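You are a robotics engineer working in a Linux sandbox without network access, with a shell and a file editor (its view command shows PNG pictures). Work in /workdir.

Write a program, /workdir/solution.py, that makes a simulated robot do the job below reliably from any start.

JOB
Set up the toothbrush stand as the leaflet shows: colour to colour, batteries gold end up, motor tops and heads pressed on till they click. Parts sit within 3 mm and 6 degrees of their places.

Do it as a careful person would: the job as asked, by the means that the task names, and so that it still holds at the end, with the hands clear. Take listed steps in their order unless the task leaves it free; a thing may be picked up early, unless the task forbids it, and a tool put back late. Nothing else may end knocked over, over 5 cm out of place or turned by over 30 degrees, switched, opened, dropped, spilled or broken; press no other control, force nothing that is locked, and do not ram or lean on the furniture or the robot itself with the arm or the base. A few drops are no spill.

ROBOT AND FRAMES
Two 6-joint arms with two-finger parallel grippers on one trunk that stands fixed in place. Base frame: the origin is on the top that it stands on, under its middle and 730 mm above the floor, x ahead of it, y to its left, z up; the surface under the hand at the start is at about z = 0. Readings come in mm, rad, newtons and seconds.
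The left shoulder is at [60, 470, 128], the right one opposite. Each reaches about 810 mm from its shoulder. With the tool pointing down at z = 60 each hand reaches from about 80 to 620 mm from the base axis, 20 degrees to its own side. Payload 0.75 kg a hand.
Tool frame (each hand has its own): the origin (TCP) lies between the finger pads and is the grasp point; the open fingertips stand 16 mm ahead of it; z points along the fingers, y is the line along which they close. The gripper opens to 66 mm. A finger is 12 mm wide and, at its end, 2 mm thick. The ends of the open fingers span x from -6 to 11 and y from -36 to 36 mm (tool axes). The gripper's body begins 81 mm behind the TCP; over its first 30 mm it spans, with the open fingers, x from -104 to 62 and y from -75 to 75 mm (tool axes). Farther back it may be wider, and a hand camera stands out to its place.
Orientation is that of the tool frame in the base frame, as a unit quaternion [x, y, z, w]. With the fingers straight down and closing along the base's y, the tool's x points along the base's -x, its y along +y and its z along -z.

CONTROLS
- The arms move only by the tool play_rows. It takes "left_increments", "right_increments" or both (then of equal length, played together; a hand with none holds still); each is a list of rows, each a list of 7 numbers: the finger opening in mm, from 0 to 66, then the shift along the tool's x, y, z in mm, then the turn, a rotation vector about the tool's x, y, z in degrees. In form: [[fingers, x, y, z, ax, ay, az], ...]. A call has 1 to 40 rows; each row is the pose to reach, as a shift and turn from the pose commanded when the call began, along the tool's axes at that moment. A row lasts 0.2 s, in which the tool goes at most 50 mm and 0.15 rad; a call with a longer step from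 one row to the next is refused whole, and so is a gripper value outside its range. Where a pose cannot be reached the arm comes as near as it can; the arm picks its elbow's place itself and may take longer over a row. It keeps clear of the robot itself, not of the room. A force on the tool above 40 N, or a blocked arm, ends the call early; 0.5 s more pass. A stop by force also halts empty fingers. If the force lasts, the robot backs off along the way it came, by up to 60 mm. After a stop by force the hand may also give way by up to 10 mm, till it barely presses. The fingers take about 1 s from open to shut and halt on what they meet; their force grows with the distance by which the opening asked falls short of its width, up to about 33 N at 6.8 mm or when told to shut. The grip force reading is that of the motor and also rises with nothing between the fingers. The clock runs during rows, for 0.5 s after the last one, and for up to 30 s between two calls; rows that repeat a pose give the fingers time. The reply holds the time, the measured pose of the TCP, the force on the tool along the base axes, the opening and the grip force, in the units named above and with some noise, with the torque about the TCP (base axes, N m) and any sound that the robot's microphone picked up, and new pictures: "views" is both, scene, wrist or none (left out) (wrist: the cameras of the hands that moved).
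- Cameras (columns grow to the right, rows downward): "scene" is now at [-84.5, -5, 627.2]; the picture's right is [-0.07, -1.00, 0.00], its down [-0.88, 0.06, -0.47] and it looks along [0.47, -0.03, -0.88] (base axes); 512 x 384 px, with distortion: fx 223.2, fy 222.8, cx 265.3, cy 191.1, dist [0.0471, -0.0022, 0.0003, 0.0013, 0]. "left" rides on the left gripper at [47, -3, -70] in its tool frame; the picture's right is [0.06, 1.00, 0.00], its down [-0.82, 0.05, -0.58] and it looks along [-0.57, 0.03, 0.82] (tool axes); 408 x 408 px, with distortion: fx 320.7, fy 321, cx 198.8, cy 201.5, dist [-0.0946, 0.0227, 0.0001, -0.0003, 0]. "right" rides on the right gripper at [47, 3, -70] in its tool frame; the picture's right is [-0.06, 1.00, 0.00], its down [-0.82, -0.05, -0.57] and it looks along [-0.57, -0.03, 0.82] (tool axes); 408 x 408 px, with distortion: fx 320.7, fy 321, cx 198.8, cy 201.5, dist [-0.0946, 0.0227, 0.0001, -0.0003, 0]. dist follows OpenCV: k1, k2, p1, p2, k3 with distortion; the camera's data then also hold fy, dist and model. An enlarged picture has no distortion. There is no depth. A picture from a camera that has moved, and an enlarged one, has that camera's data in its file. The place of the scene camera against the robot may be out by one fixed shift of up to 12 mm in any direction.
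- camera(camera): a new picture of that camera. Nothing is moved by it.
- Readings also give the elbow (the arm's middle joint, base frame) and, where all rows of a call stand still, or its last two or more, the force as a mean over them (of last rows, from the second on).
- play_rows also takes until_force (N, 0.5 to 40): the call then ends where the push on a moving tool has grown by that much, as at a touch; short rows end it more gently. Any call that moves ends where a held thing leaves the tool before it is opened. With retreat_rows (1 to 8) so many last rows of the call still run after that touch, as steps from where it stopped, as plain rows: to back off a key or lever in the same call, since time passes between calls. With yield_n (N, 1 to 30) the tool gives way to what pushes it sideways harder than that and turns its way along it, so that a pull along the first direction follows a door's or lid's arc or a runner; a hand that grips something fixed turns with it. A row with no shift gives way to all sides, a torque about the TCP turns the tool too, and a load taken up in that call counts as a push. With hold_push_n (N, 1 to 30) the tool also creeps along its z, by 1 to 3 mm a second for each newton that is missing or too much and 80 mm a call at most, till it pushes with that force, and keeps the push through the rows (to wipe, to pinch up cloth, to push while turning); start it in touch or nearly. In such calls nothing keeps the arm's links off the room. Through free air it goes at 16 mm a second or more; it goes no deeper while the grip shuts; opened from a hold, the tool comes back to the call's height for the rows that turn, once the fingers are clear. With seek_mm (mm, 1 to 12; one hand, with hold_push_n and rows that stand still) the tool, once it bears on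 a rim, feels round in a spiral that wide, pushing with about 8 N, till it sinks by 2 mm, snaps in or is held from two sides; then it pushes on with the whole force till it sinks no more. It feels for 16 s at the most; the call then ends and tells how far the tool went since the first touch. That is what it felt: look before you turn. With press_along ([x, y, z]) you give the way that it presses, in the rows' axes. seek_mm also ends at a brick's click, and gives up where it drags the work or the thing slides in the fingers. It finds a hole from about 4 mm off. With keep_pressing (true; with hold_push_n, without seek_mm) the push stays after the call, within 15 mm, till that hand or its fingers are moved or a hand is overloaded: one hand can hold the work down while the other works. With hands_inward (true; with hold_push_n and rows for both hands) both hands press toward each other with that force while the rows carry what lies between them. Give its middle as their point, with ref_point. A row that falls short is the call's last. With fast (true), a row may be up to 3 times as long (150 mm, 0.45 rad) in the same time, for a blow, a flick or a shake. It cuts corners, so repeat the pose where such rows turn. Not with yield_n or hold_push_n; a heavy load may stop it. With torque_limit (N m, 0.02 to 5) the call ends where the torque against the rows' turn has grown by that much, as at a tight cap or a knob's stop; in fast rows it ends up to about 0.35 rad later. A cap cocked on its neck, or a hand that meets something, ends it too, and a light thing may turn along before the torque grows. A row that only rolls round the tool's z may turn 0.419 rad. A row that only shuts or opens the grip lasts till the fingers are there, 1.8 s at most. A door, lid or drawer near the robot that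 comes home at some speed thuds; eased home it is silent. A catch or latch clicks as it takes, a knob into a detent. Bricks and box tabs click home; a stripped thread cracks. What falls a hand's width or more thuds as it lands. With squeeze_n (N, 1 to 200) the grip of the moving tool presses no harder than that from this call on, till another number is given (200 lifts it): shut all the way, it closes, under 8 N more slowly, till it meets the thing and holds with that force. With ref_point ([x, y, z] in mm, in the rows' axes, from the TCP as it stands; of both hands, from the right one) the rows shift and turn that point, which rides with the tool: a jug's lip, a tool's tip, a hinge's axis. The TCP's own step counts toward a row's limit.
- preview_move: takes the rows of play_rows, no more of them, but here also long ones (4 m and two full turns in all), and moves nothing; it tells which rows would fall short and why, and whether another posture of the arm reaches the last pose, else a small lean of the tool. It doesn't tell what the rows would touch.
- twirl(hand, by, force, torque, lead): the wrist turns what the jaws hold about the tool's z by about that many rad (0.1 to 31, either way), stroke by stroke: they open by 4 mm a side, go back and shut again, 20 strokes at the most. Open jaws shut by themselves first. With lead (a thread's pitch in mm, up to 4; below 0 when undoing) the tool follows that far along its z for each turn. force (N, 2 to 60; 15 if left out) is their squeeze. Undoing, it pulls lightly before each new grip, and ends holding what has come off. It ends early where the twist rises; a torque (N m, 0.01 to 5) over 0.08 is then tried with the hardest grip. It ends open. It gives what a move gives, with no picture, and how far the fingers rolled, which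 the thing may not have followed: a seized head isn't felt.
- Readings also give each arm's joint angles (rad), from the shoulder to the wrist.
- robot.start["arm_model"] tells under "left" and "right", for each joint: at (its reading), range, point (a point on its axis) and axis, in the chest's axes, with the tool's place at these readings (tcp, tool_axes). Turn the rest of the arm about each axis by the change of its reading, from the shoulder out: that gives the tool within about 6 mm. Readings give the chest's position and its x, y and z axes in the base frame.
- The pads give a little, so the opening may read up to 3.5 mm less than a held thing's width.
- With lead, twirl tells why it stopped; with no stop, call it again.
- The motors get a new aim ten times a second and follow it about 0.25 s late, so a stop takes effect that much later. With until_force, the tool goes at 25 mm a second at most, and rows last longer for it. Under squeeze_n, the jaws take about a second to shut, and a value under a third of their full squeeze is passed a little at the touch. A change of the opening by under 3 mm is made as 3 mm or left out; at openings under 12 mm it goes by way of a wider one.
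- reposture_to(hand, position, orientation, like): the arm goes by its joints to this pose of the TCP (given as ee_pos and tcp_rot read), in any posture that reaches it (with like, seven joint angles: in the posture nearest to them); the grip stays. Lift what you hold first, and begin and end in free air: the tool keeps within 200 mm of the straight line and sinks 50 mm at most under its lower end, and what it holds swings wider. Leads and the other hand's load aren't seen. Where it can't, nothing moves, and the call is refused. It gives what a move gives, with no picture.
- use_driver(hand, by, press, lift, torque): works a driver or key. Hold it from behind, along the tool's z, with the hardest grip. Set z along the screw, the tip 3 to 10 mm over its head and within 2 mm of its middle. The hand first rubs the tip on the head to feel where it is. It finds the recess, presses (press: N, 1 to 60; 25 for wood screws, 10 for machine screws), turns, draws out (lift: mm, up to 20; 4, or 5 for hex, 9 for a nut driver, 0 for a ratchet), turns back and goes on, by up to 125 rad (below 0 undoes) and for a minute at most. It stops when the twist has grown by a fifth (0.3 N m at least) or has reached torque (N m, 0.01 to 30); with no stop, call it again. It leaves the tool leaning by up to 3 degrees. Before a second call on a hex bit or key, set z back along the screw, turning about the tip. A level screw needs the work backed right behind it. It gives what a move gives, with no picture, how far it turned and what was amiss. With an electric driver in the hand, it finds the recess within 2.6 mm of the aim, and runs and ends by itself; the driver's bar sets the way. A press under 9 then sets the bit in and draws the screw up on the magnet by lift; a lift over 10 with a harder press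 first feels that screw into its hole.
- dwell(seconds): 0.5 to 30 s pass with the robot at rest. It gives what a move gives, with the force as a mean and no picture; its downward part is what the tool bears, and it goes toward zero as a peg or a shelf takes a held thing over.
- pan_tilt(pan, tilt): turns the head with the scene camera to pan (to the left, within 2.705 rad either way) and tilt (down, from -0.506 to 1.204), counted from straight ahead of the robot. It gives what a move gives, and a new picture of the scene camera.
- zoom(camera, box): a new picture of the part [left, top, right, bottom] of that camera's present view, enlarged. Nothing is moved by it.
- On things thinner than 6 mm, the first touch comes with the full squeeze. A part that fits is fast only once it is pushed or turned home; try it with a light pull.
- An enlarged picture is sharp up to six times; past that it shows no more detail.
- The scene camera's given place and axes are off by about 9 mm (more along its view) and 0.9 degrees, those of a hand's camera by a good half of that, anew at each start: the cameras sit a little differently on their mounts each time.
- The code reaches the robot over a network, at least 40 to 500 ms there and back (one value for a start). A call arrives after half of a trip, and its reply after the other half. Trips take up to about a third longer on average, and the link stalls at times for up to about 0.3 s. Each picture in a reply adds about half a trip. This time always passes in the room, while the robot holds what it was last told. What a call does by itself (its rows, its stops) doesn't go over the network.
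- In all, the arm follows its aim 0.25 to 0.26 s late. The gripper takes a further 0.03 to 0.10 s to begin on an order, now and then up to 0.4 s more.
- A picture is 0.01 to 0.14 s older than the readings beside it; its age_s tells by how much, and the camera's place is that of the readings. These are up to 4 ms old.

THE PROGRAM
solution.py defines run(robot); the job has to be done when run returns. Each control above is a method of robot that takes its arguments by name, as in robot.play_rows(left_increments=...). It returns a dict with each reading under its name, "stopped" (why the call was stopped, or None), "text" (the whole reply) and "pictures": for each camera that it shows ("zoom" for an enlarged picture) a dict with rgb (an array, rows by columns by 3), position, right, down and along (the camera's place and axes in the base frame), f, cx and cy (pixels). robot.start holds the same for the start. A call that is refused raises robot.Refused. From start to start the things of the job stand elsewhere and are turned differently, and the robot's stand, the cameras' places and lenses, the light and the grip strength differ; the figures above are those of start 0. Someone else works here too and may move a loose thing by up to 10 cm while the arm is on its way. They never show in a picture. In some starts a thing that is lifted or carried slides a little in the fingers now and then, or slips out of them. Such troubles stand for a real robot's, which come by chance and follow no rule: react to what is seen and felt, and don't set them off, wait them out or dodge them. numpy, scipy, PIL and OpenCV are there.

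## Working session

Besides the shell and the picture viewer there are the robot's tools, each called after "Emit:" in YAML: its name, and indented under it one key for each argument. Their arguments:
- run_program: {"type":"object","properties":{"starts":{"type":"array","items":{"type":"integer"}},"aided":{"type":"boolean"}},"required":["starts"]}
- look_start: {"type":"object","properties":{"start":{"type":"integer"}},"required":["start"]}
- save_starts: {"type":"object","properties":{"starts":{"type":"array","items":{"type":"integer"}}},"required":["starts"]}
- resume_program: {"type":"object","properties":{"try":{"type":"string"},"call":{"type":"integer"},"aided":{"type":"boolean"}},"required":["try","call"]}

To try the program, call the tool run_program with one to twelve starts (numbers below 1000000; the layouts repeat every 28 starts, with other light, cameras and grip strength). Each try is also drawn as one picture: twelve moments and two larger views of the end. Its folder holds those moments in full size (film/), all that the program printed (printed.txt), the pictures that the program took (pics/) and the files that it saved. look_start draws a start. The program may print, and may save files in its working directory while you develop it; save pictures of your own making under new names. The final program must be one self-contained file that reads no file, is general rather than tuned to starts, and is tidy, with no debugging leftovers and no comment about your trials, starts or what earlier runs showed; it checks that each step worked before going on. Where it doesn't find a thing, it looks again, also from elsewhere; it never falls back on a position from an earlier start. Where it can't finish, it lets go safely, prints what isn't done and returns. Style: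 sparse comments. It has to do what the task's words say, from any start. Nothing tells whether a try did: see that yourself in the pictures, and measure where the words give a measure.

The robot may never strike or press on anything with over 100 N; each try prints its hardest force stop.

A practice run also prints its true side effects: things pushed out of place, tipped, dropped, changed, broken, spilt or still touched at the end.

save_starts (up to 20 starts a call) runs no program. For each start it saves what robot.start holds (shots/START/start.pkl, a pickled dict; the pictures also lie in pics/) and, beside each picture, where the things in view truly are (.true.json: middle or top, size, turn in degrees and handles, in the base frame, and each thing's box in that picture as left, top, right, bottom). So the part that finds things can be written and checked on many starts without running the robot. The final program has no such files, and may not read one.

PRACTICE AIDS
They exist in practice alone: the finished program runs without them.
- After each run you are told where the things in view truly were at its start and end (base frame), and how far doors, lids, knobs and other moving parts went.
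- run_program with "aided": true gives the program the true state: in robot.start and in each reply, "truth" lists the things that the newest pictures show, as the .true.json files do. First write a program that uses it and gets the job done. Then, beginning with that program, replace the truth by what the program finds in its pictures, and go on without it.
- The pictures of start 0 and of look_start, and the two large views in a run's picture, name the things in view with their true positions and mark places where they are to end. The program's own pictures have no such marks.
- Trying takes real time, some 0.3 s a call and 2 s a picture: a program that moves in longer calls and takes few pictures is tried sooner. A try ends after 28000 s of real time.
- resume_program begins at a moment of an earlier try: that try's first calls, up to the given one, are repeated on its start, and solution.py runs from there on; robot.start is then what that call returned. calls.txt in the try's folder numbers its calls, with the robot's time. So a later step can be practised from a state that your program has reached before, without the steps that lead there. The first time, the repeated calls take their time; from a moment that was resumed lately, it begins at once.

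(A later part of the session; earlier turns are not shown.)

```bash
cd /workdir; cat src/01_base.py src/02_shapes.py
```

```text
"""Sets up the toothbrush stand: beaker and tube, handles, batteries, motor tops, heads.

Every thing has a solid model whose outline is fitted to the pictures. One Kalman filter holds
the poses of the things together with the errors of the cameras and of the arms' readings.
Lengths are in mm and angles in rad.
"""
import functools
import itertools

import cv2
import numpy as np
from scipy.spatial import ConvexHull
from scipy.spatial.transform import Rotation

DEG = np.pi / 180
EX, EY, EZ = np.eye(3)


class Trouble(Exception):
    """A step did not work as planned."""


def unit(v):
    return v / np.maximum(np.linalg.norm(v, axis=-1, keepdims=True), 1e-12)


def turn(vector):
    return Rotation.from_rotvec(np.array(vector, float)).as_matrix()


def turn_of(R):
    return Rotation.from_matrix(R).as_rotvec()


def pose(R=np.eye(3), p=(0, 0, 0)):
    R, p = np.asarray(R, float), np.asarray(p, float)
    T = np.zeros(np.broadcast_shapes(R.shape[:-2], p.shape[:-1]) + (4, 4))
    T[..., :3, :3], T[..., :3, 3], T[..., 3, 3] = R, p, 1
    return T


def flat(x, y, yaw=0.0, z=0.0):
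    return pose(turn(EZ * yaw), (x, y, z))


def moved(T, by):
    return pose(T[..., :3, :3], T[..., :3, 3] + by)


def inverse(T):
    R = np.swapaxes(T[..., :3, :3], -1, -2)
    return pose(R, -(R @ T[..., :3, 3:])[..., 0])


def apply(T, points):
    return points @ np.swapaxes(T[..., :3, :3], -1, -2) + T[..., None, :3, 3]


def point(T, local):
    return T[..., :3, :3] @ np.asarray(local, float) + T[..., :3, 3]


def frame(z, x):
    """Rotation with the given z axis and with its x axis as near as may be to x."""
    z, x = np.broadcast_arrays(unit(np.asarray(z, float)), x)
    y = unit(np.cross(z, x + [1e-7, 2e-7, 3e-7]))
    return np.stack([np.cross(y, z), y, z], -1)


def adjoint(T):
    """Maps a small shift and turn in T's axes to a twist in the axes of T's parent."""
    A = np.zeros((6, 6))
    A[:3, :3] = A[3:, 3:] = T[:3, :3]
    A[:3, 3:] = np.cross(T[:3, 3], T[:3, :3].T).T
    return A


def yaw_of(T):
    return np.arctan2(T[..., 1, 0], T[..., 0, 0])


def tilt_of(T):
    return np.arccos(np.clip(T[..., 2, 2], -1, 1))


def wrap(angle, period=2 * np.pi):
    return (angle + period / 2) % period - period / 2


def spread(shift, angle):
    """Standard deviations of a pose: three shifts in mm and three turns given in degrees."""
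    return np.r_[np.broadcast_to(shift, 3), np.broadcast_to(angle, 3) * DEG]


# Solid models. A thing's z is its upright axis and its front is -x.

WOOD, BOARD, WHITE, BLACK, RED, YELLOW, GREEN, BLUE, TEAL, ORANGE, GOLD, OTHER, HOLE = range(13)
COLOURS = {"red": RED, "yellow": YELLOW, "green": GREEN, "blue": BLUE}
ROW = {"red": 81.0, "yellow": 27.0, "green": -27.0, "blue": -81.0}
SIDES = 32
AROUND = np.arange(SIDES) * 2 * np.pi / SIDES
PLATE_Z, BOARD_Z, BOARD_HALF = 14.0, 8.0, 110.0
SOCKET_X, SOCKET_Z, FLOOR_Z, BUTTON_Z = -34.0, 44.0, 16.0, 55.0
BEAKER_AT, TUBE_AT = (28.0, 54.0), (28.0, -54.0)
TUBE = np.array([(16, 14.5, 14.5), (40, 13.4, 16.2), (63, 10.6, 18), (87, 6, 19.8), (110, 0.6, 21.5)])
LEAFLET_HALF, LEAFLET_RUN, LEAFLET_Z = 212.0, 154.0, 266.0


def ring(z, rx, ry=None, at=(0, 0)):
    ry = rx if ry is None else ry
    return np.c_[at[0] + rx * np.cos(AROUND), at[1] + ry * np.sin(AROUND), np.full(SIDES, z)]


def square(z, x0, x1, y0, y1, corner=0.05):
    arc = np.linspace(0, np.pi / 2, SIDES // 4)
    middles = [(x1 - corner, y1 - corner), (x0 + corner, y1 - corner),
               (x0 + corner, y0 + corner), (x1 - corner, y0 + corner)]
    return np.vstack([np.c_[x + corner * np.cos(arc + i * np.pi / 2),
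                            y + corner * np.sin(arc + i * np.pi / 2), np.full(len(arc), z)]
                      for i, (x, y) in enumerate(middles)])


def piece(low, high, side, bottom=None, top=None):
    return low, high, [side] * SIDES + [side if bottom is None else bottom,
                                        side if top is None else top]


def lathe(profile, at=(0, 0)):
    """Pieces from rows (z, radius, colour from here up to the next row)."""
    return [piece(ring(a[0], a[1], at=at), ring(b[0], b[1], at=at), a[2])
            for a, b in zip(profile, profile[1:])]


def patch(z, radius, colour, at=(0, 0)):
    return piece(ring(z - 0.03, radius, at=at), ring(z + 0.03, radius, at=at), colour)


def sideways(x, z, ry, rz=None):
    return ring(x, ry, rz)[:, [2, 0, 1]] + [0, 0, z]


class Shape:
    """Convex pieces, each spanned by two rings, with a colour class on every face."""

    def __init__(self, pieces, blocks=(), is_round=False, pitch=None):
        self.is_round = is_round
        self.low, self.high, self.colour = (np.array(v) for v in zip(*pieces))
        self.blocks = list(blocks)
        corners = np.concatenate([self.low, self.high], 1)
        middle = (self.low + self.high) / 2
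        axis = unit(self.high.mean(1) - self.low.mean(1))[:, None]
        cap = unit(np.cross(self.low[:, 8] - self.low[:, 0], self.low[:, 16] - self.low[:, 0]))
        cap = (cap * np.sign((cap * axis[:, 0]).sum(1, keepdims=True)))[:, None]
        rise = self.high - self.low
        side = unit(np.cross(np.roll(middle, -1, 1) - middle, rise + np.roll(rise, -1, 1)))
        side *= np.sign((side * (middle - middle.mean(1, keepdims=True))).sum(2, keepdims=True))
        self.normal = np.concatenate([side, -cap, cap], 1)
        self.offset = (self.normal @ corners.transpose(0, 2, 1)).max(2)
        self.middles = corners.mean(1)
        self.radii = np.linalg.norm(corners - self.middles[:, None], axis=2).max(1)
        self.corners = corners.reshape(-1, 3)
        self.middle = (self.corners.min(0) + self.corners.max(0)) / 2
        self.radius = np.linalg.norm(self.corners - self.middle, axis=1).max()
        self.pitch = pitch or max(0.8, self.radius / 50)
        rings = np.unique(np.concatenate([self.low, self.high]).round(4), axis=0)
        self.rim, self.rim_way = self.along(rings.reshape(-1, 3),
                                            np.roll(rings, -1, 1).reshape(-1, 3))
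        self.skin = self.cover()

    def along(self, a, b):
        """Evenly spaced points on the segments from a to b, and their directions."""
        length = np.linalg.norm(b - a, axis=1)
        end = np.cumsum(length)
        s = np.arange(self.pitch / 2, end[-1], self.pitch)
        i = np.searchsorted(end, s)
        way = unit(b - a)[i]
        return b[i] - way * (end[i] - s)[:, None], way

    def outline(self, eye):
        """Points that may lie on an edge in a picture taken from eye, and the edges' directions."""
        facing = self.normal[:, :SIDES] @ eye > self.offset[:, :SIDES]
        change = facing != np.roll(facing, 1, 1)
        if not change.any():
            return self.rim, self.rim_way
        points, way = self.along(self.low[change], self.high[change])
        return np.vstack([self.rim, points]), np.vstack([self.rim_way, way])

    def cast(self, eye, rays):
        """For the rays that hit: their indices, the distances and the colours, farthest first."""
        to = self.middles - eye
        reach = rays @ to.T
        i, j = np.nonzero((to ** 2).sum(1) - reach ** 2 < self.radii ** 2)
        slope = np.einsum("nfk,nk->nf", self.normal[j], rays[i])
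        t = (self.offset - self.normal @ eye)[j] / np.where(np.abs(slope) < 1e-9, 1e-9, slope)
        enter = np.where(slope <= -1e-9, t, -np.inf)
        face, near = enter.argmax(1), enter.max(1)
        hit = np.nonzero((near > 0) & (near < np.where(slope > -1e-9, t, np.inf).min(1)))[0]
        hit = hit[np.argsort(-near[hit])]
        return i[hit], near[hit], self.colour[j[hit], face[hit]]

    def cover(self, count=900):
        """Points spread over the outside: places, normals times area, colours."""
        ends = [np.broadcast_to(r.mean(1, keepdims=True), r.shape) for r in (self.low, self.high)]
        a = np.stack([self.low, ends[0], ends[1]], 1)
        b = np.stack([self.high, self.low, self.high], 1)
        a2, b2 = np.roll(a, -1, 2), np.roll(b, -1, 2)
        area = np.cumsum(np.linalg.norm(np.cross(b2 - a, b - a2), axis=-1)) / 2
        n = np.arange(count) + 0.5
        at = np.unravel_index(np.searchsorted(area, n / count * area[-1]), a.shape[:3])
        u, v = (n * 0.7549 % 1)[:, None], (n * 0.5698 % 1)[:, None]
        v = np.where(at[1][:, None] > 0, np.sqrt(v), v)
        places = (a[at] * (1 - u) + a2[at] * u) * (1 - v) + (b[at] * (1 - u) + b2[at] * u) * v
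        face = at[0], np.where(at[1] > 0, SIDES - 1 + at[1], at[2])
        normals = self.normal[face]
        depth = self.normal @ (places + 0.02 * normals).T - self.offset[..., None]
        depth[at[0], 0, np.arange(count)] = 1
        bare = depth.max(1).min(0) > 0
        return places[bare], normals[bare] * area[-1] / count, self.colour[face][bare]


def post(z0, z1, r0, r1=None, at=(0, 0)):
    """An upright cone as an obstacle."""
    return "post", np.array([at[0], at[1], (z0 + z1) / 2]), (r0, r0 if r1 is None else r1, z1 - z0)


def box(x0, x1, y0, y1, z0, z1):
    return "box", np.array([x0 + x1, y0 + y1, z0 + z1]) / 2, np.array([x1 - x0, y1 - y0, z1 - z0]) / 2


def handle_shape(colour, with_button=False):
    body = lathe([(0, 12.3, WHITE), (0.8, 13.1, WHITE), (33, 13.2, colour), (69.3, 13.2, WHITE),
                  (77.3, 13, WHITE), (78, 12.3)])
    button = [piece(sideways(-14.3, BUTTON_Z, 3, 4), sideways(-12.2, BUTTON_Z, 5.5, 7.5), OTHER)]
    return Shape(body + [patch(78, 8, OTHER)] + button * with_button, [post(0, 78, 13)],
                 not with_button)


def battery_shape():
    return Shape(lathe([(0, 6.4, BLACK), (0.6, 7, BLACK), (36, 7.1, GOLD), (48.3, 7.2, BLACK), (49, 6.5)])
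                 + lathe([(49, 2.7, OTHER), (50.3, 2.7)]) + [patch(0, 5, OTHER)],
                 [post(0, 50, 7)], True)


def top_shape(colour):
    return Shape(lathe([(0, 13, colour), (29, 13, WHITE), (38, 11.3, WHITE), (45, 7.5)])
                 + lathe([(45, 2, WHITE), (59, 2)]) + [patch(0, 8, OTHER)],
                 [post(0, 34, 13), post(34, 45, 12.5, 8), post(45, 59, 2)], True)


def head_shape(colour):
    return Shape(lathe([(0, 6.5, colour), (16, 6.5, WHITE), (35, 4.2, WHITE), (55, 3.5)])
                 + [piece(sideways(-3, 59.5, 6.7), sideways(3.7, 59.5, 6.7), WHITE),
                    piece(sideways(-10.3, 59.5, 5.6), sideways(-3, 59.5, 5.6), WHITE, OTHER)],
                 [post(0, 16, 6.5), post(16, 53, 6.5, 3.3), box(-10.5, 3.7, -6.5, 6.5, 53, 66)])


def beaker_shape():
    return Shape(lathe([(0, 24, ORANGE), (75, 28)]) + [patch(75, 25.6, HOLE)], [post(0, 75, 24, 28)], True)


def tube_shape():
    body = [piece(ring(*a), ring(*b), TEAL) for a, b in zip(TUBE, TUBE[1:])]
    return Shape(lathe([(0, 14, WHITE), (16, 14)]) + body,
                 [post(0, 45, 14.5, 16), box(-12.5, 12.5, -18, 18, 45, 66),
                  box(-9.5, 9.5, -19.5, 19.5, 66, 84), box(-6, 6, -21, 21, 84, 98),
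                  box(-3.5, 3.5, -21.5, 21.5, 98, 110)])


def stand_shape():
    def plate(z, inset):
        return square(z, -62.5 + inset, 62.5 - inset, -110 + inset, 110 - inset, 4 - inset)

    pieces = [piece(plate(0, 0), plate(PLATE_Z - 1.5, 0), WHITE),
              piece(plate(PLATE_Z - 1.5, 0), plate(PLATE_Z, 1.5), WHITE)]
    blocks = [box(-62.5, 62.5, -110, 110, 0, PLATE_Z)]
    cups = [((SOCKET_X, ROW[name]), 18.2, SOCKET_Z, colour) for name, colour in COLOURS.items()]
    for at, radius, z, colour in cups + [(BEAKER_AT, 28.6, 24, OTHER), (TUBE_AT, 18.5, 32, OTHER)]:
        pieces += lathe([(PLATE_Z, radius, colour), (z, radius)], at)
        pieces.append(patch(z, radius - 4.5, OTHER, at))
        blocks.append(post(PLATE_Z, z, radius, at=at))
    return Shape(pieces, blocks)


def board_shape(radius, z):
    """A parts board with its row of holders or pins."""
    h, row = BOARD_HALF, [(-68, y * 55 / 54) for y in ROW.values()]
    return Shape([piece(square(0, -h, h, -h, h), square(BOARD_Z, -h, h, -h, h), BOARD)]
                 + [lathe([(BOARD_Z, radius, OTHER), (z, radius)], at)[0] for at in row],
                 [box(-h, h, -h, h, 0, BOARD_Z)] + [post(BOARD_Z, z, radius, at=at) for at in row])


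def leaflet_shape():
    h, run = LEAFLET_HALF, LEAFLET_RUN
    return Shape([piece(square(0, 0, run + 26, -h, h), square(LEAFLET_Z, run - 1, run + 1, -h, h),
                        WHITE)], [("tent", np.array([run, 0, 0]), (run, h, LEAFLET_Z))])


FINGER = np.array([(16, -1.4, 8.5, -0.1, 1.7), (-36, -20.2, 19.3, 5.15, 23.3),
                   (-50, -26, 27, 6.3, 40), (-80, -26, 27, 6.3, 60)])


@functools.lru_cache(8)
def fingers_shape(opening):
    """Both fingers in the tool frame, from rows (z, x0, x1, inner face, outer face)."""
    pieces = []
    for side in (1, -1):
        rings = [square(z, x0, x1, *sorted([side * (opening / 2 + a), side * (opening / 2 + b)]))
                 for z, x0, x1, a, b in FINGER]
        pieces += [piece(low, high, OTHER if i else BLACK)
                   for i, (high, low) in enumerate(zip(rings, rings[1:]))]
    return Shape(pieces, pitch=1.0)
```

```bash
cd /workdir; cat src/03_vision.py src/04_belief.py src/05_arm.py
```

```text
# Pictures. A colour is described by log(R/G), log(G/B) and the log of its brightness.

TINTS = [  # class, share of a usual picture, mean, standard deviations, their correlation
    (WOOD, 0.35, (0.30, 0.33, 4.60), (0.06, 0.07, 0.30), 0.6),
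    (BOARD, 0.15, (0.23, 0.40, 4.75), (0.04, 0.08, 0.25), 0.5),
    (WHITE, 0.15, (0.06, 0.08, 5.00), (0.045, 0.06, 0.35), 0.6),
    (BLACK, 0.10, (0.10, 0.12, 3.50), (0.10, 0.11, 0.35), 0.7),
    (RED, 0.02, (0.92, 0.14, 4.25), (0.18, 0.09, 0.35), 0.3),
    (YELLOW, 0.02, (0.22, 1.12, 4.55), (0.05, 0.25, 0.35), 0.3),
    (GREEN, 0.02, (-0.43, 0.45, 4.45), (0.14, 0.10, 0.38), -0.2),
    (BLUE, 0.02, (-0.36, -0.39, 4.35), (0.12, 0.13, 0.38), 0.7),
    (TEAL, 0.02, (-0.92, -0.03, 4.40), (0.30, 0.07, 0.35), 0.4),
    (ORANGE, 0.02, (0.72, 1.20, 4.10), (0.09, 0.28, 0.40), 0.5),
    (GOLD, 0.01, (0.47, 1.20, 4.05), (0.08, 0.30, 0.30), 0.5),
    (OTHER, 0.12, (0.15, 0.30, 4.30), (0.60, 0.70, 0.80), 0.0)]
SHARE, TINT, TINT_SPREAD, TINT_TIE = (np.array(v) for v in list(zip(*TINTS))[1:])
TINT_WEIGHT = np.linalg.inv([np.outer(s, s) * [[1, r, 0], [r, 1, 0], [0, 0, 1]]
                             for s, r in zip(TINT_SPREAD, TINT_TIE)])
CELL_LOW, CELL_SIZE, CELLS = np.array([-1.8, -1.1, 2.0]), np.array([0.03, 0.04, 0.2]), (120, 90, 20)


def class_chances(tints):
    off = tints[:, None] - TINT
    far = np.einsum("nki,kij,nkj->nk", off, TINT_WEIGHT, off, optimize=True)
    chance = SHARE * np.sqrt(np.linalg.det(TINT_WEIGHT)) * (1 + far / 12) ** -7.5
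    return chance / chance.sum(1, keepdims=True)


def agreement_table():
    """For each cell of colour space and each class: from -1 (not it) to 1 (it).

    A blank row follows, and then the cells again for pixels that can only speak against a class.
    """
    tints = CELL_LOW + (np.indices(CELLS).reshape(3, -1).T + 0.5) * CELL_SIZE
    odds = np.log(class_chances(tints) / np.maximum(SHARE, 0.08) + 1e-9)
    odds[:, OTHER] = 0
    table = np.vstack([np.clip(odds / 1.5, -1, 1), np.zeros(len(TINT))])
    for colour, alike in ((GOLD, YELLOW), (YELLOW, GOLD), (ORANGE, GOLD)):
        table[:-1, colour] = np.maximum(table[:-1, colour], np.clip(odds[:, alike] / 1.5, -1, 0.4))
    table = np.c_[table, np.maximum(table[:, ORANGE], table[:, BLACK])]
    return np.vstack([table, np.minimum(table, 0)]).astype(np.float32)


AGREEMENT = agreement_table()
BLANK = np.prod(CELLS)


class View:
    """A picture without distortion, seen from the frame `camera`."""

    def __init__(self, camera, rgb, f, centre):
        self.camera, self.f, self.centre = camera, f, np.array(centre, float)
        self.size = np.array(rgb.shape[1::-1])
        self.rgb = np.sqrt(rgb.astype(np.float32) + 8)
        logs = np.log(cv2.GaussianBlur(rgb, (3, 3), 0.7).astype(np.float32) + 8)
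        tints = logs @ np.float32([[1, 0, 1 / 3], [-1, 1, 1 / 3], [0, -1, 1 / 3]])
        filled = rgb.any(2)
        step = max(1, filled.sum() // 3000)
        tints -= self.colour_cast(tints[filled][::step])
        cell = ((tints - np.float32(CELL_LOW)) / np.float32(CELL_SIZE)).astype(np.int32)
        self.cell = np.ravel_multi_index(tuple(cell.transpose(2, 0, 1)), CELLS, "clip")
        self.cell[~filled] = BLANK
        self.cell[[0, -1]] = self.cell[:, [0, -1]] = BLANK

    @staticmethod
    def colour_cast(tints):
        cast = np.zeros(3)
        for _ in range(5):
            chance = class_chances(tints - cast)
            count = chance.sum(0) + 1e-6
            weight = np.minimum(count / len(tints) * 10, 1)[:, None, None] * TINT_WEIGHT
            off = chance.T @ tints / count[:, None] - TINT
            cast = np.linalg.solve(weight.sum(0) + np.diag([150, 100, 8]),
                                   np.einsum("kij,kj->i", weight, off))
        return cast.astype(np.float32)

    def project(self, points):
        return self.f * points[..., :2] / np.maximum(points[..., 2:], 1) + self.centre

    def rays(self, pixels):
        flat_rays = (pixels - self.centre) / self.f
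        return unit(np.concatenate([flat_rays, np.ones_like(flat_rays[..., :1])], -1))

    def cells_at(self, pixels, cell=None):
        at = np.clip(pixels + 0.5, 0, self.size - 1).astype(int)
        return (self.cell if cell is None else cell)[at[..., 1], at[..., 0]]

    def shows(self, pixels, margin=0):
        return ((pixels > margin) & (pixels < self.size - 1 - margin)).all(-1) \
            & (self.cells_at(pixels) != BLANK)

    def slopes(self, T, points):
        """How the pixels of a thing's points move with a small shift and turn of the thing."""
        seen = apply(T, points)
        lens = np.zeros((len(points), 2, 3))
        lens[:, 0, 0] = lens[:, 1, 1] = 1
        lens[:, :, 2] = -seen[:, :2] / seen[:, 2:]
        shift = lens * (self.f / seen[:, 2])[:, None, None] @ T[:3, :3]
        return np.concatenate([shift, np.cross(points[:, None], shift)], 2)


def first_hits(rays, solids):
    """The nearest of the solids (shape, pose in the camera) on each ray: which, how far, colour."""
    which, far = np.full(len(rays), -1), np.full(len(rays), np.inf)
    colour = np.full(len(rays), OTHER)
    for k, (shape, T) in enumerate(solids):
        middle = point(T, shape.middle)
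        near = np.nonzero(middle @ middle - (rays @ middle) ** 2 < shape.radius ** 2)[0]
        if len(near):
            i, t, c = shape.cast(inverse(T)[:3, 3], rays[near] @ T[:3, :3])
            closer = t < far[near[i]]
            i = near[i[closer]]
            which[i], far[i], colour[i] = k, t[closer], c[closer]
    return which, far, colour


def visible_skin(view, shape, T, others):
    """Mask of the skin points in sight, and the area in pixels that each stands for."""
    places, normals, _ = shape.skin
    seen = apply(T, places)
    far = np.linalg.norm(seen, axis=1)
    area = -((normals @ T[:3, :3].T) * seen).sum(1) * view.f ** 2 / np.maximum(seen[:, 2], 15) ** 3
    mask = (area > 0) & (seen[:, 2] > 15) & view.shows(view.project(seen))
    mask[mask] = first_hits(unit(seen[mask]), [(shape, T)] + others)[1] > far[mask] - 0.5
    return mask, area


def skin_scores(view, shape, poses, mask=slice(None), cell=None):
    """For each pose: the pixels that have the model's colours, less those that have others."""
    places, normals, colours = (v[mask] for v in shape.skin)
    seen = apply(poses, places)
    facing = inverse(poses)[:, :3, 3] @ normals.T - (places * normals).sum(1)
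    area = np.maximum(facing, 0) * view.f ** 2 / np.maximum(seen[..., 2], 15) ** 3
    return (AGREEMENT[view.cells_at(view.project(seen), cell), colours] * area).sum(1)


def not_glancing(shape, T):
    """Mask of the skin points that face the camera enough to show their own colour."""
    places, normals, _ = shape.skin
    return (unit(normals) * unit(inverse(T)[:3, 3] - places)).sum(1) > 0.5


def skin_agreement(view, shape, T, others):
    """How well the colour that fits worst agrees, from -1 to 1, and the pixels in sight."""
    mask, area = visible_skin(view, shape, T, others)
    mask &= shape.skin[2] != OTHER
    in_sight = area[mask].sum()
    mask &= not_glancing(shape, T)
    places, colours, area = shape.skin[0][mask], shape.skin[2][mask], area[mask]
    agree = AGREEMENT[view.cells_at(view.project(apply(T, places))), colours]
    means = [np.average(agree[colours == c], weights=area[colours == c]) for c in set(colours)
             if area[colours == c].sum() > 0.12 * area.sum() and (colours == c).sum() > 5]
    return min(means, default=0.15), in_sight


def nudged(T, steps):
    return T @ pose(turn(steps[..., 3:]), steps[..., :3])


def align(view, shape, T, prior, mask=slice(None), cell=None, count=160):
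    """The pose within the prior whose colours fit best, by rounds of random tries."""
    rng = np.random.default_rng(0)
    values, axes = np.linalg.eigh(prior)
    root = axes * np.sqrt(np.maximum(values, 0))
    mean, shape_of = np.zeros(6), np.eye(6) * 1.3
    for _ in range(6):
        tries = mean + rng.normal(size=(count, 6)) @ shape_of.T
        tries[0] = mean
        score = skin_scores(view, shape, nudged(T, tries @ root.T), mask, cell)
        order = np.argsort((tries ** 2).sum(1) * np.abs(score).max() / 300 - score)[:count // 8]
        mean = tries[order].mean(0)
        shape_of = np.linalg.cholesky(np.cov(tries[order].T) + 0.15 * shape_of @ shape_of.T)
    return nudged(T, root @ mean), score[order].mean()


def model_edges(view, shape, T, others):
    """The thing's edges in sight: points, their normals in the picture and both sides' colours."""
    points, way = shape.outline(inverse(T)[:3, 3])
    seen = apply(T, points)
    pixels = view.project(seen)
    keep = (seen[:, 2] > 15) & view.shows(pixels, 5)
    points, way, seen, pixels = points[keep], way[keep], seen[keep], pixels[keep]
    normal = unit(view.project(apply(T, points + way * 0.1)) - pixels)[:, ::-1] * [1, -1]
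    step = np.array([-0.3, 0.3, -2.5, 2.5])[:, None, None]
    hits = first_hits(view.rays(pixels + step * normal).reshape(-1, 3), [(shape, T)] + others)
    which, far, colour = (v.reshape(4, -1) for v in hits)
    behind = far - np.linalg.norm(seen, axis=1)
    blur = 1 + 4 * np.sqrt(seen[:, 2] / view.f)
    on = (which[:2] == 0) & (np.abs(behind[:2]) < blur)
    clear = (behind[:2] > -blur).all(0) & (which[:2] == which[2:]).all(0) \
        & (colour[:2] == colour[2:]).all(0)
    outline = on.any(0) & (which[:2] != 0).any(0) & ((behind[:2].max(0) > 2 * blur) | ~on.all(0))
    outline &= np.where(on[0], which[1] <= 0, which[0] <= 0) | (behind[:2].max(0) > 2 * blur) \
        | (colour[0] != colour[1])
    step_down = on.any(0) & (behind[:2].max(0) > 2 * blur)
    border = (which[:2] == 0).all(0) & (colour[0] != colour[1]) & (colour[:2] != OTHER).all(0)
    keep = clear & on.any(0) & (outline | step_down & (colour[0] != colour[1]) | border)
    flip = ~on[0]
    normal[flip] *= -1
    inner, outer = np.where(flip, colour[1], colour[0]), np.where(flip, colour[0], colour[1])
    keep &= (inner != OTHER) & ((inner != outer) | (inner == WHITE))
    return points[keep], normal[keep], inner[keep], outer[keep], ~on.all(0)[keep]


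def find_edges(view, pixels, normal, inner, outer, reach):
    """Offsets along the normals to the likeliest edges in the picture, and how sure each is."""
    steps = np.arange(-reach - 3, reach + 3.1, 0.5)
    line = pixels[:, None] + steps[:, None] * normal[:, None]
    side = normal[:, None, ::-1] * [1, -1]
    profile = sum(cv2.remap(view.rgb, np.float32(line + k * side), None, cv2.INTER_CUBIC,
                            borderMode=cv2.BORDER_REPLICATE) for k in (-1, 0, 1)) / 3
    slope = np.linalg.norm(profile[:, 4:] - profile[:, :-4], axis=2)
    cells = view.cells_at(line)
    side_of = AGREEMENT[cells, inner[:, None]] - 0.5 * AGREEMENT[cells, outer[:, None]]
    change = (side_of[:, :-12] + side_of[:, 2:-10] - side_of[:, 10:-2] - side_of[:, 12:]) / 2
    darker = (outer == HOLE) * 1 - (inner == HOLE)
    fall = (profile[:, 2:-10] - profile[:, 10:-2]).mean(2) * darker[:, None]
    change = np.where(darker[:, None] != 0, fall.clip(-1, 1), change)
    before, here, after = slope[:, 3:-5], slope[:, 4:-4], slope[:, 5:-3]
    offsets = steps[6:-6]
    merit = np.log(here + 0.1) + 0.8 * change - 0.8 * (offsets / reach) ** 2
    merit[(here < before) | (here <= after)] = -99
    best = np.arange(len(pixels)), merit.argmax(1)
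    bend = np.minimum(before[best] - 2 * here[best] + after[best], -1e-6)
    sure = np.clip((here[best] - 0.4) / 1.2, 0, 1) * np.clip(0.4 + 0.6 * change[best], 0.05, 1)
    return offsets[best[1]] + 0.25 * (before[best] - after[best]) / bend, sure * (merit[best] > -99)


def difference(A, B):
    """The small shift and turn, in A's axes, that leads from A to B."""
    D = inverse(A) @ B
    return np.r_[D[:3, 3], turn_of(D[:3, :3])]


def fit_edges(view, shape, expected, prior, T, others, reach=4):
    """Fits the outline, beginning at T.

    Returns the pose, the evidence (rows H and values y with H @ step = y at unit noise)
    and the share of the edges that were found; or None if too few edges are in sight.
    """
    stiffness = np.zeros((7, 7))
    stiffness[:6, :6] = np.linalg.inv(prior + np.diag(spread(0.01, 0.01) ** 2))
    grown = 0.0
    passes = np.geomspace(2 * reach, 3, 3 + (reach > 6)).round()
    for reach, tolerance in zip(passes, (passes - 0.6) / 2):
        points, normal, inner, outer, is_outline = model_edges(view, shape, T, others)
        if len(points) < 15:
            return None
        scale = view.f / point(T, shape.middle)[2].clip(30)
        stiffness[6, 6] = 1 / (0.25 ** 2 + (0.08 * scale) ** 2)
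        pixels = view.project(apply(T, points))
        offset, sure = find_edges(view, pixels, normal, inner, outer, reach)
        sure = sure * min(1, shape.pitch * scale / 3) / 0.6 ** 2
        target = (pixels * normal).sum(1) + offset
        swing = view.slopes(T, points)[:, :, 5]
        turning = np.abs((normal * swing).sum(1)) > 0.25 * scale * np.hypot(*points.T[:2]).clip(0, 15)
        turning &= not shape.is_round
        for width in tolerance * np.array([3, 2, 1.4, 1, 1]):
            J = np.c_[np.einsum("ni,nij->nj", normal, view.slopes(T, points)), is_outline]
            J[:, 5] *= turning
            miss = target - (view.project(apply(T, points)) * normal).sum(1) - grown * is_outline
            weight = sure / (1 + (miss / width) ** 2) ** 2
            info, pull = J.T * weight @ J, J.T * weight @ miss
            off = np.r_[difference(expected, T), grown]
            off[5] *= not shape.is_round
            step = np.linalg.solve(info + stiffness, pull - stiffness @ off)
            fitted, grown_at = T, grown
            T, grown = nudged(T, step[:6]), grown + step[6]
    share = info[:6, 6] / (info[6, 6] + stiffness[6, 6])
    pull = pull[:6] - share * (pull[6] - stiffness[6, 6] * grown_at)
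    values, axes = np.linalg.eigh(info[:6, :6] - np.outer(share, info[6, :6]))
    values = np.sqrt(np.maximum(values, 1e-9))
    found = (np.abs(miss) < 1.2) & (sure > 0.15 * sure.max())
    telling = inner != outer
    return fitted, (values[:, None] * axes.T, axes.T @ pull / values), \
        found[telling].sum() / max(telling.sum(), 12)
# The filter. Frames hang on each other, and each adds its errors to one covariance.

class Belief:
    def __init__(self):
        self.P = np.zeros((0, 0))
        self.frames = []

    def add(self, node, sigma):
        n = len(self.P)
        self.frames.append(node)
        self.P = np.pad(self.P, (0, len(sigma)))
        self.P[n:, n:] = np.diag(np.square(sigma))
        return slice(n, len(self.P))

    def slopes(self, a, b):
        """How the pose of b as seen from a changes with the errors, in b's axes."""
        return adjoint(inverse(b.pose())) @ (b.jacobian() - a.jacobian())

    def doubt(self, a, b):
        G = self.slopes(a, b)
        return G @ self.P @ G.T

    def fuse(self, a, b, measured, H, y, noise):
        """Takes in that b lies at `measured` from a, give or take a step with H @ step = y."""
        total = np.zeros(len(self.P))
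        for _ in range(3):
            now = inverse(a.pose()) @ b.pose()
            C = H @ adjoint(inverse(measured) @ now) @ self.slopes(a, b)
            gain = np.linalg.solve(C @ self.P @ C.T + noise, C @ self.P).T
            new = gain @ (y - H @ difference(measured, now) + C @ total)
            for node in self.frames:
                node.correct((new - total)[node.slot])
            total = new
        self.P -= gain @ (C @ self.P)
        self.P = (self.P + self.P.T) / 2


class Frame:
    """A pose that is fixed to a parent frame; its error is a twist in the parent's axes."""

    def __init__(self, belief, parent=None, local=np.eye(4), sigma=np.zeros(6)):
        self.belief, self.parent, self.local = belief, parent, local
        self.slot = belief.add(self, np.zeros(6))
        self.loosen(sigma)

    def pose(self):
        return self.parent.pose() @ self.local if self.parent else self.local

    def jacobian(self):
        J = self.parent.jacobian() if self.parent else np.zeros((6, len(self.belief.P)))
        J[:, self.slot] += adjoint(self.parent.pose()) if self.parent else np.eye(6)
        return J

    def correct(self, step):
        if step.any():
            mean_turn = turn(np.outer([0.1127, 0.5, 0.8873], step[3:])).T @ [5, 8, 5] / 18
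            self.local = pose(turn(step[3:]), step[:3] @ mean_turn) @ self.local

    def put(self, parent, local, sigma=np.zeros(6)):
        """Starts afresh at a pose in the parent."""
        self.parent, self.local = parent, local
        self.belief.P[self.slot] = self.belief.P[:, self.slot] = 0
        self.loosen(sigma)

    def loosen(self, sigma, about=np.eye(4)):
        """Adds doubt, given as shifts and turns of the local frame `about`."""
        A = adjoint(self.local @ about) * sigma
        self.belief.P[self.slot, self.slot] += A @ A.T

    def hang_on(self, parent):
        """Changes the parent and keeps the pose and what is known of it."""
        G, local, P = self.jacobian(), self.pose(), self.belief.P
        if parent:
            G = adjoint(inverse(parent.pose())) @ (G - parent.jacobian())
            local = inverse(parent.pose()) @ local
        self.parent, self.local = parent, local
        P[self.slot] = G @ P
        P[:, self.slot] = P @ G.T
# Kinematics. Joints: waist, shoulder, elbow, forearm roll, wrist pitch, tool roll.

UPPER, FORE, HAND, CRANK = 305.9, 300.0, 199.7, 0.1974
LOW = np.array([-175, -104, 2, -175, -105, -175]) * DEG
HIGH = np.array([175, 70, 178, 175, 126, 175]) * DEG
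TOOL = np.array([-EZ, EY, EX]).T
DOWN = np.diag([-1.0, 1.0, -1.0])
LIMBS = {  # rough solids, by the frame of links() that they ride on
    1: Shape([piece(ring(0, 60), ring(UPPER + 40, 60), OTHER)]),
    2: Shape([piece(sideways(-40, 0, 50), sideways(FORE + 30, 0, 50), OTHER)]),
    6: Shape([piece(square(-137, -109, 20, -27, 27), square(-90, -109, 20, -27, 27), OTHER),
              piece(square(-105, -38, 32, -77, 77), square(-72, -38, 32, -77, 77), OTHER),
              piece(square(-110, 20, 66, -18, 18), square(-66, 20, 66, -18, 18), OTHER),
              piece(ring(-HAND, 48), ring(-100, 48), OTHER)])}


def about(axis, angle):
    angle = np.asarray(angle, float)
    return turn(angle.reshape(-1, 1) * axis).reshape(angle.shape + (3, 3))


def links(q):
    """The frames at the six joints and at the TCP, from the shoulder."""
    q = np.moveaxis(q, -1, 0)
    waist = about(EZ, q[0])
    upper = waist @ about(EY, q[1] + CRANK)
    fore = waist @ about(EY, q[1] + q[2] - np.pi / 2)
    roll = fore @ about(EX, q[3])
    pitch = roll @ about(EY, q[4])
    tool = pitch @ about(EX, q[5]) @ TOOL
    elbow = upper[..., 2] * UPPER
    wrist = elbow + fore[..., 0] * FORE
    return [pose(waist), pose(upper), pose(fore, elbow), pose(roll, wrist), pose(pitch, wrist),
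            pose(tool, wrist), pose(tool, wrist + tool[..., 2] * HAND)]


def twists(q):
    """The motion that each joint gives, as columns."""
    frames = links(q)
    axes = np.array([T[:3, k] for T, k in zip(frames, (2, 1, 1, 0, 1, 2))])
    return np.vstack([np.cross([T[:3, 3] for T in frames[:6]], axes).T, axes.T])


def joints(T):
    """Joint angles for tool poses given from the shoulder; a straight elbow if too far."""
    x, y, z = np.moveaxis(T[..., :3, 3] - T[..., :3, 2] * HAND, -1, 0)
    far = np.sqrt(x * x + y * y + z * z)
    bend = np.arccos(np.clip((far ** 2 - UPPER ** 2 - FORE ** 2) / (2 * UPPER * FORE), -1, 1))
    lean = np.arctan2(np.hypot(x, y), z) - np.arctan2(FORE * np.sin(bend), UPPER + FORE * np.cos(bend))
    waist = np.arctan2(y, x)
    fore = about(EZ, waist) @ about(EY, lean + bend - np.pi / 2)
    W = np.swapaxes(fore, -1, -2) @ T[..., :3, :3] @ TOOL.T
    return np.stack([waist, lean - CRANK, bend + CRANK, np.arctan2(W[..., 1, 0], -W[..., 2, 0]),
                     np.arccos(np.clip(W[..., 0, 0], -1, 1)),
                     np.arctan2(W[..., 0, 1], W[..., 0, 2])], -1)


def seen_from(picture):
    axes = np.array([picture["right"], picture["down"], picture["along"]], float).T
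    return pose(Rotation.from_matrix(axes).as_matrix(), picture["position"])


class Arm(Frame):
    """The tool's true frame: the readings plus fixed joint errors and ones that drift."""

    FIXED = np.array([2.0, 2.0, 2.0, 2.0, 2.0, 2.0]) * DEG
    DRIFT = np.array([0.3, 0.6, 0.6, 0.4, 0.4, 0.3]) * DEG

    def __init__(self, belief, start, side):
        self.side = side
        self.sign = 1 if side == "left" else -1
        shoulder = np.array(start["arm_model"][side]["point"][1]) @ np.array(start["chest axes"])
        self.mount = pose(p=shoulder + start["chest position"])
        self.belief, self.parent = belief, Frame(belief, None, self.mount, spread(2, 0.3))
        self.errors = np.zeros(12)
        self.slot = belief.add(self, np.r_[self.FIXED, self.DRIFT])
        self.q = None
        self.read(start)
        picture = start["pictures"][side]
        self.lens = picture["f"], np.array([picture["cx"], picture["cy"]])
        self.eye = inverse(self.reading) @ seen_from(picture)
        self.camera = Frame(belief, self, self.eye, spread(4, 0.5))
        self.held = None

    def read(self, reply):
        def get(name):
            return np.array(reply[f"{self.side}_{name}"], float)

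        self.force, self.opening = get("contact_force"), float(get("gripper_width"))
        self.set_reading(pose(Rotation.from_quat(get("tcp_rot")).as_matrix(), get("ee_pos")))

    def set_reading(self, T):
        self.reading = T
        q = joints(inverse(self.mount) @ T)
        if self.q is not None:
            way = np.linalg.norm((q - self.q) * [1, 1, 1, 0.7, 0.7, 0.3])
            keep = np.exp(-way / 3 - 0.01 * np.tanh(np.abs(q - self.q) / (0.3 * DEG)))
            P, drift = self.belief.P, slice(self.slot.start + 6, self.slot.stop)
            P[drift] *= keep[:, None]
            P[:, drift] *= keep
            P[drift, drift] += np.diag((1 - keep ** 2) * self.DRIFT ** 2)
            self.errors[6:] *= keep
        self.q = q
        self.correct(np.zeros(12))

    def offset(self):
        return self.errors[:6] + self.errors[6:]

    def correct(self, step):
        self.errors += step
        self.local = links(self.q + self.offset())[-1]

    def jacobian(self):
        J = self.parent.jacobian()
        J[:, self.slot] += np.tile(adjoint(self.parent.pose()) @ twists(self.q + self.offset()), 2)
        return J

    def solve(self, T):
        """The readings at which the tool truly has these poses."""
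        return joints(inverse(self.parent.pose()) @ T) - self.offset()

    def solids(self, camera):
        """What there may be of this arm in a camera's view, with poses in the camera."""
        frames = inverse(camera.pose()) @ self.parent.pose() @ links(self.q + self.offset())
        limbs = [] if camera is self.camera else [(shape, frames[k]) for k, shape in LIMBS.items()]
        return limbs + [(fingers_shape(round(self.opening, 1)), frames[6])]
```

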